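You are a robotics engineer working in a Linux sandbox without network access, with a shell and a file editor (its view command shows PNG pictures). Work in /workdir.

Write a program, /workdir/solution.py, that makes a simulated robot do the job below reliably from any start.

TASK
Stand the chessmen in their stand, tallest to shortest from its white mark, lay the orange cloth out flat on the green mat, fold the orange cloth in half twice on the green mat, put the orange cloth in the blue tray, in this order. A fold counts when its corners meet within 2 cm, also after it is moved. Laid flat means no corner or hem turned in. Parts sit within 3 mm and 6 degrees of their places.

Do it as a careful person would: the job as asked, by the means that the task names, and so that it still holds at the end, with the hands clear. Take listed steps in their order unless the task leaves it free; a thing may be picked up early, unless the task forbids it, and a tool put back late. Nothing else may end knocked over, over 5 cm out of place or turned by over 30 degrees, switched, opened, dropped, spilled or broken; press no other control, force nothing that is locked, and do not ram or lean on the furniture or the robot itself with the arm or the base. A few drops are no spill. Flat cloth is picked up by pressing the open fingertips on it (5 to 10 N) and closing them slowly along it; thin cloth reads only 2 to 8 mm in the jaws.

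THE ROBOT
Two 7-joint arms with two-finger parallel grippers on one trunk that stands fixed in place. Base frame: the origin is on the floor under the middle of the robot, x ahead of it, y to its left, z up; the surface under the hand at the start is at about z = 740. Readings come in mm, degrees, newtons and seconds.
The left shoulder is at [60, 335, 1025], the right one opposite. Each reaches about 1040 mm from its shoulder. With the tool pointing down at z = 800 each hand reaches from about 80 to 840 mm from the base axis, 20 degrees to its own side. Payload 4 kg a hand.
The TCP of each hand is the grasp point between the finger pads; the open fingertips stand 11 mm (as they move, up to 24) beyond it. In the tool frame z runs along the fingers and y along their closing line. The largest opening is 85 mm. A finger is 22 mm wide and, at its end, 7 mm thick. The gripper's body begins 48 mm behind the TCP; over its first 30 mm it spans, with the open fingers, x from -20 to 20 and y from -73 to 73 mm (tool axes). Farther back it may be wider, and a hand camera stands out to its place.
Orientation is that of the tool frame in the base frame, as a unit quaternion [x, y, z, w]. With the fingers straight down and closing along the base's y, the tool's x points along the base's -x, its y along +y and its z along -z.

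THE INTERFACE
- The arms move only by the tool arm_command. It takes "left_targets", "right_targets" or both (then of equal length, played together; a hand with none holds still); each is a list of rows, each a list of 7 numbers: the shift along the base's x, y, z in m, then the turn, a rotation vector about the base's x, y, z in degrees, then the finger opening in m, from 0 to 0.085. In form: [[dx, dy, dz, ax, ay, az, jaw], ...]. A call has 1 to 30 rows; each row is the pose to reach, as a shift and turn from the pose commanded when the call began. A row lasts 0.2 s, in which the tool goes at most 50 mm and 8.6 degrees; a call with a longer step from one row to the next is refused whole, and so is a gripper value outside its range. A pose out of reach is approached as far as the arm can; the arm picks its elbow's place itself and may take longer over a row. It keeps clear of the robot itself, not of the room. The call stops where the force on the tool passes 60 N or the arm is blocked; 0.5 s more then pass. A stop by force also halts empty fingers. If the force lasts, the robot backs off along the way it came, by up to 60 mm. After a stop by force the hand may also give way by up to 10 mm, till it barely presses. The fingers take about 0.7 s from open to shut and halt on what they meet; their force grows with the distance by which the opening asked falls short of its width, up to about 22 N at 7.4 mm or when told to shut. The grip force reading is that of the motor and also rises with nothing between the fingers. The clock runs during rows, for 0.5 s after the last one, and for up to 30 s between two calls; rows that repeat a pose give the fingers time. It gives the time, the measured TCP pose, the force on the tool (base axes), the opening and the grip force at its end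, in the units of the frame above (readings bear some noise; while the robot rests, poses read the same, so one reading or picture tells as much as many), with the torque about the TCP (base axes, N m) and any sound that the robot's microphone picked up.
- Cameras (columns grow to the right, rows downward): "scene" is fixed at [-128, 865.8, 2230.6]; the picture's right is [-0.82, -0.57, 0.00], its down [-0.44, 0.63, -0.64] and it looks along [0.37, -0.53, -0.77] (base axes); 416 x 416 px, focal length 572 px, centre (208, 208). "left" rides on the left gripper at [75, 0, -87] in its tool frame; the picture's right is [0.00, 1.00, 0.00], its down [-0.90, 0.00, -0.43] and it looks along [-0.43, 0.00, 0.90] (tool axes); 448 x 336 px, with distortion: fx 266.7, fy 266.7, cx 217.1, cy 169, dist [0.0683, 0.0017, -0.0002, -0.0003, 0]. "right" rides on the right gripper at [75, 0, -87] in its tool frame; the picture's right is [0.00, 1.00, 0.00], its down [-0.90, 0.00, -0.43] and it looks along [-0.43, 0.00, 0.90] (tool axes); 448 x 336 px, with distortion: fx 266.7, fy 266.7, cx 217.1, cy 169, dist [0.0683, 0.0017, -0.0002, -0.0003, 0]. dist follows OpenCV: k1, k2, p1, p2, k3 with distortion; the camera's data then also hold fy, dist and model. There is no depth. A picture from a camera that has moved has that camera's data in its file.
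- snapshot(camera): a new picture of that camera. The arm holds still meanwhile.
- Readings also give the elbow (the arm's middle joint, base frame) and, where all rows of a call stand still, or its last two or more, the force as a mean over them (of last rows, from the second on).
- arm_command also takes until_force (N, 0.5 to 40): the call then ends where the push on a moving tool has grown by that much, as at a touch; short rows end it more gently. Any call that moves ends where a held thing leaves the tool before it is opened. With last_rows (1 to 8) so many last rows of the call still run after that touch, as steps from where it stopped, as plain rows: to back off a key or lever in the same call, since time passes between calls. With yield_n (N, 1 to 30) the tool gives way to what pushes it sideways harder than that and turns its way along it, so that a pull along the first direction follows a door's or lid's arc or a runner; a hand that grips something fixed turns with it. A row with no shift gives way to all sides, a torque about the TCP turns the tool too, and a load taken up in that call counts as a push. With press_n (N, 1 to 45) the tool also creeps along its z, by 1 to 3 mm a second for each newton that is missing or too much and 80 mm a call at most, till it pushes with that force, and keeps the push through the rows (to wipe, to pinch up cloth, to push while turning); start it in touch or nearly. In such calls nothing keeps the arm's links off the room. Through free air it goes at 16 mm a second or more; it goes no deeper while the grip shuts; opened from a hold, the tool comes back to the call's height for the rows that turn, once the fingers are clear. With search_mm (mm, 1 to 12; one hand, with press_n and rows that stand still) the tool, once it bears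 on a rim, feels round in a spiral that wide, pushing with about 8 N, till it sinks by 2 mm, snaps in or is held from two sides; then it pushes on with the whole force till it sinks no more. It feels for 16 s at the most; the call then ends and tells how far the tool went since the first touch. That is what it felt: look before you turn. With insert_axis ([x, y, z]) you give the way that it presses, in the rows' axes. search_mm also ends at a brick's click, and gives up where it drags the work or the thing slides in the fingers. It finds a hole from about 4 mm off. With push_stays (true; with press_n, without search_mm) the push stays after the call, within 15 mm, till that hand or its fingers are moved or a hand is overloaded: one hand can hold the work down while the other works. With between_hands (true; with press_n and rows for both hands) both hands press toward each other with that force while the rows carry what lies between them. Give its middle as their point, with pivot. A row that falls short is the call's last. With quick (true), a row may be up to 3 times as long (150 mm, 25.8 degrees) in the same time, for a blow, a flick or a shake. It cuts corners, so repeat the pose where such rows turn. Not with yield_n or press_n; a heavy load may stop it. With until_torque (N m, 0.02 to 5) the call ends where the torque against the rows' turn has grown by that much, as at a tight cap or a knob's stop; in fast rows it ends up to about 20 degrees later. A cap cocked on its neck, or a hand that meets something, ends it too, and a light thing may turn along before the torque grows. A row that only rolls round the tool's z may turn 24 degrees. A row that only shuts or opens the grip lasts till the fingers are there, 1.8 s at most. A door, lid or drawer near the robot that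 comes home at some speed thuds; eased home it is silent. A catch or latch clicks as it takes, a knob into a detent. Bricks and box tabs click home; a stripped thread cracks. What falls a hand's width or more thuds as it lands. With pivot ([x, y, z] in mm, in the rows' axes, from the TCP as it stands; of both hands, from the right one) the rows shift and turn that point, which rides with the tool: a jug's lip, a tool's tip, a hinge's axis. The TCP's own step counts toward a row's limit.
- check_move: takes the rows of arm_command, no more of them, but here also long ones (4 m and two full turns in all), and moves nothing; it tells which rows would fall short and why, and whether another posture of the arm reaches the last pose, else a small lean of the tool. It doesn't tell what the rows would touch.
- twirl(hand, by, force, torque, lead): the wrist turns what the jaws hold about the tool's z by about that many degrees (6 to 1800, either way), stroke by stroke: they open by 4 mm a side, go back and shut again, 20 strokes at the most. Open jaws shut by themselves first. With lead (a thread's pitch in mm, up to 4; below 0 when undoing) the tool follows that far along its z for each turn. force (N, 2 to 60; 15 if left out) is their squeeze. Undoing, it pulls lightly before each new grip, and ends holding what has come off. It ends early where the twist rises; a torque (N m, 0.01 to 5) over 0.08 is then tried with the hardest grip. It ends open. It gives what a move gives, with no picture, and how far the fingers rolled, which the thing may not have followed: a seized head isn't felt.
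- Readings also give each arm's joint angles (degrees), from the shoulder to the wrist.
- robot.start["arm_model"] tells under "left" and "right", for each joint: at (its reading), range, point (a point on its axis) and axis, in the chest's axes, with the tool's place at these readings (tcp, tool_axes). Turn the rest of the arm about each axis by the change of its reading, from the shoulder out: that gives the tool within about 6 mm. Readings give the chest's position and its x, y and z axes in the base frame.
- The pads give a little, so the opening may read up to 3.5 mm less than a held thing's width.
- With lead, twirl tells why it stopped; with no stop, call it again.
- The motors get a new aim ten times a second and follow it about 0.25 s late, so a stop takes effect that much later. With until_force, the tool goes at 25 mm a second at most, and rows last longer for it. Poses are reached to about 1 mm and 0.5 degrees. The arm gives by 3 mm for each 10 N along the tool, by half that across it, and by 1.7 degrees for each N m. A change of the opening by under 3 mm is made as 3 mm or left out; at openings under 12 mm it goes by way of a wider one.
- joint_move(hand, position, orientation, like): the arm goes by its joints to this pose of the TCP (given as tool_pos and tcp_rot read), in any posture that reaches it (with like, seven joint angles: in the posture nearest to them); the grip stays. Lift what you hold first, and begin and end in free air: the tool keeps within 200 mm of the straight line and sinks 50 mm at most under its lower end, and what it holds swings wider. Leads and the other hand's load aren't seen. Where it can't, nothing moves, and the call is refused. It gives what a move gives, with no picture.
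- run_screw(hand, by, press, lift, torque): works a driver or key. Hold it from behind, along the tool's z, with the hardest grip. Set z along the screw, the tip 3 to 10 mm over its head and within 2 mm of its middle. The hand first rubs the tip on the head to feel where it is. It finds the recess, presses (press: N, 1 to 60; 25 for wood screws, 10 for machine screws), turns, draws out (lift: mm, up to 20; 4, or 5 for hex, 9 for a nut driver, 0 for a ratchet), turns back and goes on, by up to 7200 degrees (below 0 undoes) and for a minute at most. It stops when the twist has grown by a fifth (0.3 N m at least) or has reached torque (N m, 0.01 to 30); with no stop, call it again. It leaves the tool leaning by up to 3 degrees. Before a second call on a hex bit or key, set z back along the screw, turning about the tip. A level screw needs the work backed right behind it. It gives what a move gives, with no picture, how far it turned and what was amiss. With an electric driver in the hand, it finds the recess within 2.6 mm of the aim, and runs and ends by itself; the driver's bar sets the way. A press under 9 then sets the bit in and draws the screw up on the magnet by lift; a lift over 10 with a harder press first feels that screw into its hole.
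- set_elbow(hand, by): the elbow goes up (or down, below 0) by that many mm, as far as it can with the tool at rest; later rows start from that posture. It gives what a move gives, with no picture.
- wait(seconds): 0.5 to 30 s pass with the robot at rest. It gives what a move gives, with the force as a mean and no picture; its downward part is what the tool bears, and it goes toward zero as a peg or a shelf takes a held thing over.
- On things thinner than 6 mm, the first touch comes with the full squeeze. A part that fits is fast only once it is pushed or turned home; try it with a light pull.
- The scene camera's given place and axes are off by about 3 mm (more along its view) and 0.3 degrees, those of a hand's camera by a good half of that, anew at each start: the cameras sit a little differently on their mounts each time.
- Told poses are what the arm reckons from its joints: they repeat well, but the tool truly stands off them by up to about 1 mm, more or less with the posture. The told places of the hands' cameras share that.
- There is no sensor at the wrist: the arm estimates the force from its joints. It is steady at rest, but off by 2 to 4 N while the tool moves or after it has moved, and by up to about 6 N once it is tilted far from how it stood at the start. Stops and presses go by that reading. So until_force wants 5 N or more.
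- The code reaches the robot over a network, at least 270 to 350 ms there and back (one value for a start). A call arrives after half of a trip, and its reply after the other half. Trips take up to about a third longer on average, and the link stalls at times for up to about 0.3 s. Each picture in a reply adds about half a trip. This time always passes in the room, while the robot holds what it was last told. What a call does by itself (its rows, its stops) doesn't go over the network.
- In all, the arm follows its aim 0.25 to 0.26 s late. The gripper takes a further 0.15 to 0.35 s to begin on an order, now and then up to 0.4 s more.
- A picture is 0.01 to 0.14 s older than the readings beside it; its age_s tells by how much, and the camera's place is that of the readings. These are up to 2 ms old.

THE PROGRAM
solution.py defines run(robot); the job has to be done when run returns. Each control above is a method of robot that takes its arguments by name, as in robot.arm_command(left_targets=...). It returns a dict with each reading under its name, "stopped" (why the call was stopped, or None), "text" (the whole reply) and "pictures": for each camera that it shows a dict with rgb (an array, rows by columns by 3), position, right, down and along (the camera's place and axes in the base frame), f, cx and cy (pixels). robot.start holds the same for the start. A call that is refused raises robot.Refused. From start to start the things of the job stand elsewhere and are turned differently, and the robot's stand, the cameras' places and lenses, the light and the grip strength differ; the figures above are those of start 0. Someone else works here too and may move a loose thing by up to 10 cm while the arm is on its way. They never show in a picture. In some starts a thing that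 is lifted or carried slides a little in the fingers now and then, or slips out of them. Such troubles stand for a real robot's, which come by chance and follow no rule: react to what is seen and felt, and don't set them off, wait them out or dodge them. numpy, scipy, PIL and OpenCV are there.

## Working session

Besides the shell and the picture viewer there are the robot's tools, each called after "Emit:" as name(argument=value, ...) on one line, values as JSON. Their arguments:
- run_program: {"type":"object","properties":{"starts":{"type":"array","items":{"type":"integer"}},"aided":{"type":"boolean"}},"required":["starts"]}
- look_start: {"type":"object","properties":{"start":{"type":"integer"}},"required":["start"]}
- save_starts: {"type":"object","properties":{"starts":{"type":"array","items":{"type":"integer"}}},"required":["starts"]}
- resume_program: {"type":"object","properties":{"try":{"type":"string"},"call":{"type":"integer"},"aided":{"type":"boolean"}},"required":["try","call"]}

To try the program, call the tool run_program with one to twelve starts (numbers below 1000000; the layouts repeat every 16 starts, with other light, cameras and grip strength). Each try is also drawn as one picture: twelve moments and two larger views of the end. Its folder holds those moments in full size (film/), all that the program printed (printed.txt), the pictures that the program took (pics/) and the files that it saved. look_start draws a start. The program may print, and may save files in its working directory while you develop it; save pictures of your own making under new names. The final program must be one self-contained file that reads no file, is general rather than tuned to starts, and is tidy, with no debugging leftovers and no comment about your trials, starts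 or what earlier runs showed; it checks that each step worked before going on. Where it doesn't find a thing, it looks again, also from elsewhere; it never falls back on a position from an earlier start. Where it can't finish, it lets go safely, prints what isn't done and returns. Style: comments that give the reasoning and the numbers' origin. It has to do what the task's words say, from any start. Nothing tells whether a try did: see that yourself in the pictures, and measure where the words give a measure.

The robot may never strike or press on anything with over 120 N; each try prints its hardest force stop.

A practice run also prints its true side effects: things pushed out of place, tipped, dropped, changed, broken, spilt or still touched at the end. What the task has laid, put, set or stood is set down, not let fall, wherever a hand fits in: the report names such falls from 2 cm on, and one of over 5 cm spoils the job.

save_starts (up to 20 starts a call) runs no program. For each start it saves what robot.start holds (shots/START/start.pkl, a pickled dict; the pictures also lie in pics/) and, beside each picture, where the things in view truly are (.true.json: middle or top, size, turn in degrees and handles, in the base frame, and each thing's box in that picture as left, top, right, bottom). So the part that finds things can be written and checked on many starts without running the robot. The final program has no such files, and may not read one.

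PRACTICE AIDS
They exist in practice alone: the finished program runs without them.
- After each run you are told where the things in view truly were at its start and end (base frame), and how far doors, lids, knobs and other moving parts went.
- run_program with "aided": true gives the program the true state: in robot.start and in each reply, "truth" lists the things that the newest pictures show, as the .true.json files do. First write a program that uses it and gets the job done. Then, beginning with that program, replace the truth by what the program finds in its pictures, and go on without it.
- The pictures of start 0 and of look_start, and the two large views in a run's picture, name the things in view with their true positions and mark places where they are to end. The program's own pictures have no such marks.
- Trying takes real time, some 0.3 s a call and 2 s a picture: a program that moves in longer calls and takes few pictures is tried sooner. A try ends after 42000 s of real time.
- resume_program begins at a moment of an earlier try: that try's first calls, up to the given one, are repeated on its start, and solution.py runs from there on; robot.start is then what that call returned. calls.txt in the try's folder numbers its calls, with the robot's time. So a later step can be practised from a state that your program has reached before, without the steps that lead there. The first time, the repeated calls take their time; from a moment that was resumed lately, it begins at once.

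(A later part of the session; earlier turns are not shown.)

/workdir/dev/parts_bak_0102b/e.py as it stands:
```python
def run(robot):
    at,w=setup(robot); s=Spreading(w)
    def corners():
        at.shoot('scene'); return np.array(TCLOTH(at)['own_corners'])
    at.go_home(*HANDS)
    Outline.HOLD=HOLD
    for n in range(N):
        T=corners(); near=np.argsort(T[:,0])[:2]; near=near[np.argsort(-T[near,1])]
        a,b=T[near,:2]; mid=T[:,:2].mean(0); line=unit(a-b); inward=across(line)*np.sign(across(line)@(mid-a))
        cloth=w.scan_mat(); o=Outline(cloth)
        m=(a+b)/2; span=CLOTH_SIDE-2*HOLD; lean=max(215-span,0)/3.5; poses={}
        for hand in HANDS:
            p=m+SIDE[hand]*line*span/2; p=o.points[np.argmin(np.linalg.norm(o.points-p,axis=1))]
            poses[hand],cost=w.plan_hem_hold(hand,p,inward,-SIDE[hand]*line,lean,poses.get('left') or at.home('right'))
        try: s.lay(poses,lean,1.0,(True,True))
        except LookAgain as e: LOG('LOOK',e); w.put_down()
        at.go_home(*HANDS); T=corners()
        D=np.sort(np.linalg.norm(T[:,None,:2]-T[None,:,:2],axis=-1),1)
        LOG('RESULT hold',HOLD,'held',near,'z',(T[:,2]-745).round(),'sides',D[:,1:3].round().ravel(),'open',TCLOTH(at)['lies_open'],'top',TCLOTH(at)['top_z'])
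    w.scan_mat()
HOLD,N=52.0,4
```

```bash
cd /workdir && ls dev/parts && wc -l dev/parts/*.py && cat dev/parts/e.py && tail -30 solution.py
```

```text
10_motion.py
20_camera.py
25_room.py
30_chess_sight.py
40_station.py
50_chess.py
60_cloth_sight.py
70_cloth_moves.py
80_spread.py
85_fold.py
90_run.py
base0.py
dbg.py
dbg2.py
e.py
e1.py
e10.py
e11.py
e11lib.py
e11r.py
e12r.py
e13r.py
e14lib.py
e14r.py
e15.py
e16.py
e17.py
e18.py
e2.py
e3.py
e4.py
e5.py
e6.py
e6a.py
e7.py
e8.py
e9.py
e9lib.py
e9r.py
e9x.py
e9y.py
exp1.py
r2.py
r3.py
r4.py
r5.py
run.py
   208 dev/parts/10_motion.py
   180 dev/parts/20_camera.py
    75 dev/parts/25_room.py
   281 dev/parts/30_chess_sight.py
    82 dev/parts/40_station.py
   330 dev/parts/50_chess.py
   237 dev/parts/60_cloth_sight.py
   246 dev/parts/70_cloth_moves.py
   198 dev/parts/80_spread.py
   253 dev/parts/85_fold.py
    46 dev/parts/90_run.py
   166 dev/parts/base0.py
    16 dev/parts/dbg.py
    68 dev/parts/dbg2.py
     7 dev/parts/e.py
    21 dev/parts/e1.py
    13 dev/parts/e10.py
   183 dev/parts/e11.py
   139 dev/parts/e11lib.py
     6 dev/parts/e11r.py
    53 dev/parts/e12r.py
    64 dev/parts/e13r.py
    38 dev/parts/e14lib.py
     6 dev/parts/e14r.py
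    43 dev/parts/e15.py
    20 dev/parts/e16.py
    15 dev/parts/e17.py
    28 dev/parts/e18.py
    14 dev/parts/e2.py
    28 dev/parts/e3.py
    20 dev/parts/e4.py
     5 dev/parts/e5.py
     4 dev/parts/e6.py
    32 dev/parts/e6a.py
    16 dev/parts/e7.py
    14 dev/parts/e8.py
   196 dev/parts/e9.py
   131 dev/parts/e9lib.py
    65 dev/parts/e9r.py
    51 dev/parts/e9x.py
    63 dev/parts/e9y.py
     8 dev/parts/exp1.py
     6 dev/parts/r2.py
    13 dev/parts/r3.py
     6 dev/parts/r4.py
    11 dev/parts/r5.py
     6 dev/parts/run.py
  3711 total
def run(robot):
    at,w=setup(robot); f=Folding(w)
    flat=Outline(w.scan_mat()); LOG('FLAT',at.read['clock'])
    try: f.pack(f.twice(f.once(flat))); print('DONE')
    except LookAgain as why: print(why); LOG('FAILED',why)
Folding.GAP=30.0
Folding.OFF=4.0
    at=Station(robot); at.gains={h:np.array([1.15,1.2,1.25]) for h in HANDS}
    at.shoot('scene'); T=at.read['truth']
    get=lambda n,k:[t for t in T if n in t['name'] and k in t]
    mat=get('green mat','top')[0]['top'][:2]
    at.mat=Frame(mat,0.0); at.leaflet=Frame((mat[0]+178,mat[1]+300),0.0)
    pts=[leaflet_points(at.leaflet)]
    for t in get('stand','centre'):
        pts.append(Frame(t['centre'][:2],t['yaw']).out(np.moveaxis(np.mgrid[-130:131:10,-26:27:13,760:761],0,-1).reshape(-1,3)))
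    for t in get('brass','centre'):
        pts.append(np.array([[t['centre'][0]+a,t['centre'][1]+b,z] for a in(-10,10) for b in(-10,10) for z in np.arange(760,2*t['centre'][2]-752,10)]))
    w=ClothWork(at,np.concatenate([p for p in pts if len(p)]))
    tr=get('tray','centre'); w.tray=Frame(tr[0]['centre'][:2],wrap(tr[0]['yaw'],90.0)) if tr else Frame((mat[0]-60,mat[1]-340),0.0)
    LOG('setup',mat,w.tray.middle,w.tray.turn,len(w.fixed))
    at.go_home('left')
    at.move('right',in_reach('right',Pose((mat[0]-80,mat[1]-120,1040),0,jaw=at.jaw['right'])))
    at.gains={h:white_balance([at.shoot('right')]) for h in HANDS}
    return at,w
def TT(w,tag,hand=None):
    at=w.at; hand=hand or min(HANDS,key=lambda h:at.pose(h).p[2])
    at.shoot(hand); c=TCLOTH(at)
    if c is None: at.shoot('scene')
    LOG(tag,'c%d'%CALLS(at),at.width('left'),at.width('right'),TC(at))
def CALLS(at): return round(at.read['clock'])
def run(robot):
    at,w=setup(robot); f=Folding(w)
    flat=Outline(w.scan_mat()); LOG('FLAT',at.read['clock'])
    try: f.pack(f.twice(f.once(flat))); print('DONE')
    except LookAgain as why: print(why); LOG('FAILED',why)
Folding.GAP=30.0
Folding.OFF=4.0
```

```bash
cd /workdir && cat dev/parts/85_fold.py
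```

```text
# ---- Steps 3 and 4: the folds, and the way into the tray

class Folding:
    """For each fold, both hands lift the cloth by its middle line, so that the halves hang alike, and lay it down
    with that crease ahead. The first crease ends far from the robot, the second on the right."""
    HALF = CLOTH_SIDE / 2
    # The way down: how far before its end, the fingertips' height, and the wrists' forward lean. 132 mm hang below
    # the fingers. The hems brush the mat first, which turns both halves back; the lean lays the crease flat.
    DESCENT = ((210.0, 137.0), (165.0, 119.0), (105.0, 92.0), (61.0, 53.0), (30.0, 26.0), (0.0, 12.0))
    GAP = 16.0                              # between corners in a picture: the task's 20 mm, less what that may miss
    JAW = 46.0
    OFF = 0.0
    HOLD = 22.0                             # from a hem to the pinch: a finger's width
    AWAY = {"left": 22.0, "right": 0.0}     # 140 mm apart, the hands' bodies clear each other if one leans away so far

    def __init__(self, work):
        self.work, self.at = work, work.at

    def look_at(self, frame):
        self.at.go_home("left")
        cloth = self.work.scan("right", frame.middle - (105.0, 170.0), frame.middle + (95.0, 170.0))
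        if cloth.cut_off:
            raise LookAgain("the cloth isn't where it was laid")
        return Folded(cloth, frame.turn)

    def plan(self, hand, xy, camera_way, jaw):
        """As plan_touch, for hands whose leans are set so that they clear each other."""
        pose, cost = self.work.plan_touch(hand, xy, camera_way, jaw, {0: 0.0}, self.at.home(OTHER[hand]))
        LOG("plan", hand, xy, cost)
        if cost > 15.0:
            raise LookAgain("there is no room for the hand")
        return pose

    def drape(self, poses, ends, way, leans):
        """Lifts the pinched middle line and lays it, going that way, till the fingertips are at those ends."""
        work = self.work
        held = {hand: self.at.pose(hand) for hand in HANDS}
        work.carry({hand: [in_reach(hand, pose.with_tips(pose.tips[:2], MAT_TOP + height)) for height in (70.0, 150.0)]
                    for hand, pose in held.items()}, step=25.0, rest=1)
        TT(work, "UP", "right")  # DEBUG
        ways = {hand: [in_reach(hand, pose.but(lean=pose.lean + way * lean, jaw=0.0)
                                .with_tips(ends[hand] - way * back, MAT_TOP + height))
                       for (back, height), lean in zip(self.DESCENT, leans)] for hand, pose in poses.items()}
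        work.carry({hand: way[:1] for hand, way in ways.items()}, step=20.0, rest=3)
        work.carry({hand: way[1:] for hand, way in ways.items()}, step=20.0, rest=1)
        TT(work, "DOWN", "right")  # DEBUG
        # The fingers open just enough, and draw back along themselves.
        self.at.shift({hand: [(*self.at.pose(hand).axes[:, 2] * -back, 22.0) for back in (0, 0, 0, 10, 25, 40, 70)]
                       for hand in HANDS})
        TT(work, "LET GO", "right")  # DEBUG

    def part_hands(self):
        """Up and apart, with the hands' lean kept."""
        poses = {hand: self.at.pose(hand) for hand in HANDS}
        self.work.go({hand: [in_reach(hand, pose.but(by=(0.0, 110.0 * (hand == "left"), 120.0)))]
                      for hand, pose in poses.items()})

    def once(self, flat):
        work, mat = self.work, self.at.mat
        edges = dict(zip(HANDS, (flat.tips[:2].mean(axis=0), flat.tips[2:].mean(axis=0))))
        line, span = unit(edges["left"] - edges["right"]), norm(edges["left"] - edges["right"]) - 2 * self.HOLD
        poses = {hand: self.plan(hand, edges[hand] - SIDE[hand] * line * self.HOLD + across(line) * self.OFF, SIDE[hand] * line, work.PINCH_JAW)
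                 for hand in HANDS}
        work.hover(poses)
        work.pinch(poses)
        # On the mat's near half, the second fold is in both hands' reach and clear of the leaflet.
        frame = Frame(mat.out((-45.0, -7.0)), mat.turn)
        turned = {hand: pose.but(yaw=pose.yaw + mat.turn + 90.0 - heading(line), lean=(0.0, 0.0))
                  for hand, pose in poses.items()}
        self.drape(turned, {hand: frame.out((65.0, SIDE[hand] * span / 2)) for hand in HANDS}, toward(mat.turn),
                   (0.0, 5.0, 20.0, 35.0, 45.0, 45.0))
        return self.check_half(frame)

    def check_half(self, frame):
        half = self.look_at(frame)
        self.judge(half, (-1, 1), (-1, -1))  # DEBUG
        if not half.is_plain((self.HALF, CLOTH_SIDE)) or max(half.gap(-1, 1), half.gap(-1, -1)) > self.GAP:
            raise LookAgain("the first fold isn't neat")
        return half

    def judge(self, folded, *which):  # DEBUG
        for x, y in which:  # DEBUG
            corner = folded.corner(x, y)  # DEBUG
            try: top = folded.cloth.top_corner(corner, 40.0)  # DEBUG
            except LookAgain: top = None  # DEBUG
            LOG("JUDGE", corner.tip, top, folded.size, folded.frame.turn, TC(self.at))  # DEBUG

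    def gather(self, hand, lift):
        """Shuts the pressed fingers as in a pinch, and lifts them so far; gives the opening."""
        self.at.shift({hand: [(0, 0, 0, jaw) for jaw in [*np.arange(14.0, self.at.jaw[hand] - 4.0, 12.0)[::-1], 0.0, 0.0, 0.0]]},
                      press_n=7.0)
        STATE(self.work, "pinch", hand)
        self.at.shift({hand: [(0, 0, z, 0.0) for z in (3.0, 3.0, lift / 2, lift, lift)]})
        return self.at.width(hand)

    def heels(self, way):
        """The middle between the left pads' rear edges (a pad is 22 mm wide), facing that way."""
        return Frame(self.at.pose("left").tips[:2] - way * 11.0, heading(way))

    def edge_ahead(self, way):
        """How far before those heels the cloth begins, seen just inside the fingers. In the hand's shadow only the
        ratio of red to green tells cloth from mat."""
        picture, ahead = self.at.look("left"), np.arange(-14.0, 45.0, 0.25)
        places = np.stack(np.meshgrid(ahead, (-16.0, -13.0, 13.0, 16.0), MAT_TOP + 0.5), axis=-1)[:, :, 0]
        ratio, = picture.sample(self.heels(way).out(places), (picture.soft[..., 0] + 5.0) / (picture.soft[..., 1] + 5.0))
        LOG("GAPS", (ratio < 1.3).cumprod(axis=1).sum(axis=1) * 0.25 - 14, self.heels(way).middle, self.at.pose("left").tips[2])
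        return ahead[0] + 0.25 * np.median((ratio < 1.3).cumprod(axis=1).sum(axis=1))

    def take_lower_hem(self, hem, way, lean):
        """A pinch takes the top layer only, and the lower one would fall open. So the pads slide up to the hem on
        their heels: their raised toes pass over the lower layer and push the top one back. Then they pinch the lower
        one, which bears the top one like a saddle. Tells whether they hold it."""
        work, at = self.work, self.at
        upright = self.plan("left", hem, -way, self.JAW)
        pose = upright.but(lean=-way * lean).with_tips(hem - way * 16.0, MAT_TOP)
        work.hover({"left": pose})
        work.press({"left": pose}, 6.0)
        floor, gap = at.pose("left").tips[2], self.edge_ahead(way)
        for _ in range(3):
            # A layer of 2.4 mm meets the sloping pads 16 mm before their heels; they go 3 mm farther.
            count = max(int((gap - 13.0) / 2.0), 1)
            at.shift({"left": [(*way * (gap - 13.0) * min(row / count, 1.0), 0.0, self.JAW) for row in range(1, count + 3)]},
                     press_n=5.0)
            gap = self.edge_ahead(way)
            if gap < 16.5:
                break
        else:
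            return False
        # Upright about the toes, which must not lift: the top layer would spring back under them.
        middle = self.heels(way).out((11.0, 0.0))
        at.play({"left": [at.pose("left")] + [upright.but(lean=-way * lean * part).with_tips(middle + way * on, floor + rise)
                                              for part, on, rise in [(0.6, 0.7, 0.8), (0.25, 1.4, 1.4)] + [(0, 2.0, 1.6)] * 3]})
        at.shift({"left": [(0, 0, 0, self.JAW)] * 3}, press_n=7.0)
        self.edge_ahead(way)  # DEBUG
        width = self.gather("left", 6.0)
        TT(work, "PINCHED H", "left")  # DEBUG
        return width > 1.6

    def take_crease(self, pose, way):
        """Pinches both layers at the first crease: doubled, they read 3 to 5 mm, and the top one alone 2 mm."""
        self.work.hover({"right": pose})
        self.at.shoot("right")  # DEBUG
        self.work.press({"right": pose}, 7.0)
        self.at.shoot("right")  # DEBUG
        width = self.gather("right", 20.0)
        TT(self.work, "PINCHED C", "right")  # DEBUG
        if width < 1.4:
            raise LookAgain("the first crease wasn't taken")

    def twice(self, half):
        work, mat = self.work, self.at.mat
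        way = toward(half.frame.turn)
        hem, crease = (half.edge((half.corner(x, 1).tip + half.corner(x, -1).tip) / 2, -x * way, self.JAW / 2 + 9.0)
                       for x in (-1, 1))
        self.at.go_home("right")
        if not self.take_lower_hem(hem + across(way) * 3.0, way, 8.5):
            raise LookAgain("the lower layer's hem wasn't taken")
        left = self.at.pose("left")
        left = left.but(lean=-way * self.AWAY["left"]).with_tips(left.tips[:2], MAT_TOP + 6.0)
        work.carry({"left": [left]})
        right = self.plan("right", crease - way * 3.0, way, 68.0)
        self.take_crease(right, way)
        # Both hands reach best about 60 mm right of the robot's middle; the packet has to end on the mat.
        now = mat.within(crease)[1]
        move = mat.out((-30.0, np.clip(now - crease[1] - 60.0, -100.0, -10.0) - now)) - mat.middle
        # The right hand has gathered 10 mm more of each half, so it ends that much sooner.
        ends = {hand: self.at.pose(hand).tips[:2] + move + across(way) * 10.0 * (hand == "right") for hand in HANDS}
        self.drape({"left": left.but(lean=-way * 8.0), "right": right.but(lean=way * 9.0)}, ends, -across(way), (45.0,) * 6)
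        self.part_hands()
        packet = self.look_at(Frame(half.frame.out((0.0, 65.0)) + move, half.frame.turn))
        self.judge(packet, (-1, 1))  # DEBUG
        if not packet.is_plain(self.HALF) or packet.gap(-1, 1) > self.GAP:
            raise LookAgain("the second fold isn't neat")
        return packet

    def find_tray(self):
        for turn in range(3):
            near = [(*self.work.tray.middle + (-40.0, 0.0), 0.0)] if self.work.tray and not turn else None
            tray = find_flat(self.at.survey("right", turn, near), blue, TRAY_RIM - 5.0, TRAY_SIZE)
            if tray is not None:
                self.work.tray = tray
                return tray
        raise GiveUp("the blue tray isn't in view")

    def bite(self, packet):
        """Takes all four layers at both ends of the second crease. The hands lean away from the packet as far as
        they reach, so that the lower fingers slide under its rounded edge like ramps."""
        work, way, jaw = self.work, toward(packet.frame.turn), 38.0
        along, depth = packet.frame.within(packet.cloth.points).T
        ends = np.percentile(along[depth < depth.min() + 35.0], (2.0, 98.0)) + (14.0, -14.0)
        inward, poses = across(way), {}
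        for hand, end in zip(HANDS, ends):
            edge, outward = packet.edge(packet.frame.out((end, 0.0)), inward, 11.0), -SIDE[hand] * way
            pose = self.plan(hand, edge, outward, jaw).but(lean=outward * 10.0 - inward * 45.0)
            pose = in_reach(hand, pose.with_tips(edge, MAT_TOP), inward)
            # The lower finger is 7 mm thick, and starts 10 mm before the edge.
            tilt = math.radians(-pose.lean @ inward)
            poses[hand] = pose.with_tips(edge + inward * (jaw / 2 * math.cos(tilt) - 10.0), MAT_TOP + 7.0 * math.sin(tilt) + 0.3)
            LOG("bite", hand, edge, pose.lean)
        self.at.go_home(*HANDS)
        work.go({hand: [in_reach(hand, pose.but(lean=(pose.lean[0], 0.0), by=(0.0, 150.0 * SIDE[hand], 170.0)))]
                 for hand, pose in poses.items()})
        work.hover(poses)
        work.go({hand: [pose.but(by=UP * 10.0), pose] for hand, pose in poses.items()}, step=15.0, rest=2)
        work.go({hand: [pose.but(by=(*inward * 23.0, 0.0))] for hand, pose in poses.items()}, step=4.0, rest=2)
        self.at.shift({hand: [(0, 0, 0, jaw) for jaw in (26.0, 14.0, 0.0, 0.0, 0.0)] for hand in HANDS})
        TT(work, "PINCHED3", "right")  # DEBUG
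        return self.at.width("left") > 3.0 and self.at.width("right") > 1.5

    def tow(self, packet, tray):
        """Draws the packet over the tray's rim with its crease raised. Its open side trails on the ground, which
        keeps the layers together. The hands keep their places on it, so it ends in the tray's middle."""
        work, held = self.work, {hand: self.at.pose(hand) for hand in HANDS}

        def carry(stations, **options):
            ways = {hand: [] for hand in HANDS}
            for frame, back, height, lean in stations:
                way = toward(frame.turn)
                for hand, pose in held.items():
                    turned = pose.but(yaw=pose.yaw + frame.turn - packet.turn, lean=-way * self.AWAY[hand] - across(way) * lean)
                    xy = frame.out(packet.within(pose.tips) + (0.0, back))
                    turned = in_reach(hand, turned.with_tips(xy, MAT_TOP + height), across(way))
                    # A hand that has to lean over the packet rolls the crease on, by 0.3 mm to the degree.
                    ways[hand].append(turned.but(by=(*across(way) * 0.3 * (turned.lean @ across(way) + lean), 0.0)))
            work.carry(ways, **options)

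        # Each station: a frame, how far short of it the packet is, the fingertips' height and the wrists' lean.
        carry([(packet, 8.0, 45.0, 25.0), (packet, 15.0, 80.0, 15.0), (tray, 210.0, 80.0, 10.0)], step=15.0)
        TT(work, "STAGE3", "right")  # DEBUG
        carry([(tray, 100.0, 80.0, 20.0), (tray, 54.0, 68.0, 20.0), (tray, 22.0, 42.0, 20.0), (tray, -8.0, 14.0, 20.0)],
              step=12.0, rest=1)
        TT(work, "DOWN3", "right")  # DEBUG
        LOG("leans", self.at.pose("left").lean, self.at.pose("right").lean)
        back = -across(toward(tray.turn))
        self.at.shift({hand: [(*back * on, z, 24.0) for on, z in [(0, 0)] * 3 + [(3, 8), (8, 20), (12, 40), (12, 70)]]
                       for hand in HANDS})
        TT(work, "LET GO3", "right")  # DEBUG
        self.part_hands()

    def pack(self, packet):
        tray = self.find_tray()
        LOG("tray", tray.middle, tray.turn)
        if not self.bite(packet):
            raise LookAgain("the packet isn't in the fingers")
        self.tow(packet.frame, tray)
        packet = self.look_at(tray)
        self.judge(packet, (-1, 1))  # DEBUG
        inside = tray.within(packet.cloth.points)  # DEBUG
        LOG("IN TRAY", inside.min(axis=0), inside.max(axis=0), packet.frame.turn - tray.turn)
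        if not (packet.lies_on(blue) and packet.is_plain(self.HALF) and packet.gap(-1, 1) <= self.GAP):
            raise LookAgain("the cloth doesn't lie folded in the tray")
```

Emit:
resume_program(try="125_start128", call=161, aided=true)

```text
start 128: the program ran to its end; ended at 550 s after 92 calls; force stops 0; side effects: none; picture: runs/126_start128/film.png
truly, at the start (base frame, mm): walnut display stand middle [554.0, 265.0, 750.0], turned -87.0 degrees; brass king middle [433.0, 175.0, 780.0], turned -81.0 degrees; brass queen middle [381.0, 147.0, 775.0], turned 129.0 degrees; brass bishop middle [622.0, 199.0, 770.0], turned -60.0 degrees; brass rook middle [492.0, 254.0, 765.0], turned 3.0 degrees; brass pawn middle [489.0, 160.0, 761.0], turned -56.0 degrees; brass pawn middle [449.0, 334.0, 761.0], turned 17.0 degrees; orange cloth middle [748.0, -396.0, 759.0], its own corners [[668.0, -360.0, 741.0], [669.0, -449.0, 754.0], [839.0, -385.0, 751.0], [753.0, -307.0, 746.0]], 31% lying open; green mat top [512.0, -80.0, 744.0], turned 90.0 degrees; blue tray top [483.0, -405.0, 744.0], turned 93.0 degrees; blue tray middle [483.0, -405.0, 752.0], turned -87.0 degrees; chessmen leaflet middle [786.0, 220.0, 873.0], turned -90.0 degrees
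truly, at the end (base frame, mm): walnut display stand middle [554.0, 265.0, 750.0], turned -87.0 degrees; brass king middle [433.0, 175.0, 780.0], turned -81.0 degrees; brass queen middle [381.0, 147.0, 775.0], turned 129.0 degrees; brass bishop middle [622.0, 199.0, 770.0], turned -60.0 degrees; brass rook middle [492.0, 254.0, 765.0], turned 3.0 degrees; brass pawn middle [489.0, 160.0, 761.0], turned -56.0 degrees; brass pawn middle [449.0, 334.0, 761.0], turned 17.0 degrees; orange cloth middle [482.0, -401.0, 748.0], its own corners [[414.0, -328.0, 747.0], [411.0, -329.0, 749.0], [399.0, -351.0, 747.0], [416.0, -330.0, 745.0]], 27% lying open; green mat top [512.0, -80.0, 744.0], turned 90.0 degrees; blue tray top [483.0, -405.0, 744.0], turned 93.0 degrees; blue tray middle [483.0, -405.0, 752.0], turned -87.0 degrees
DONE
```

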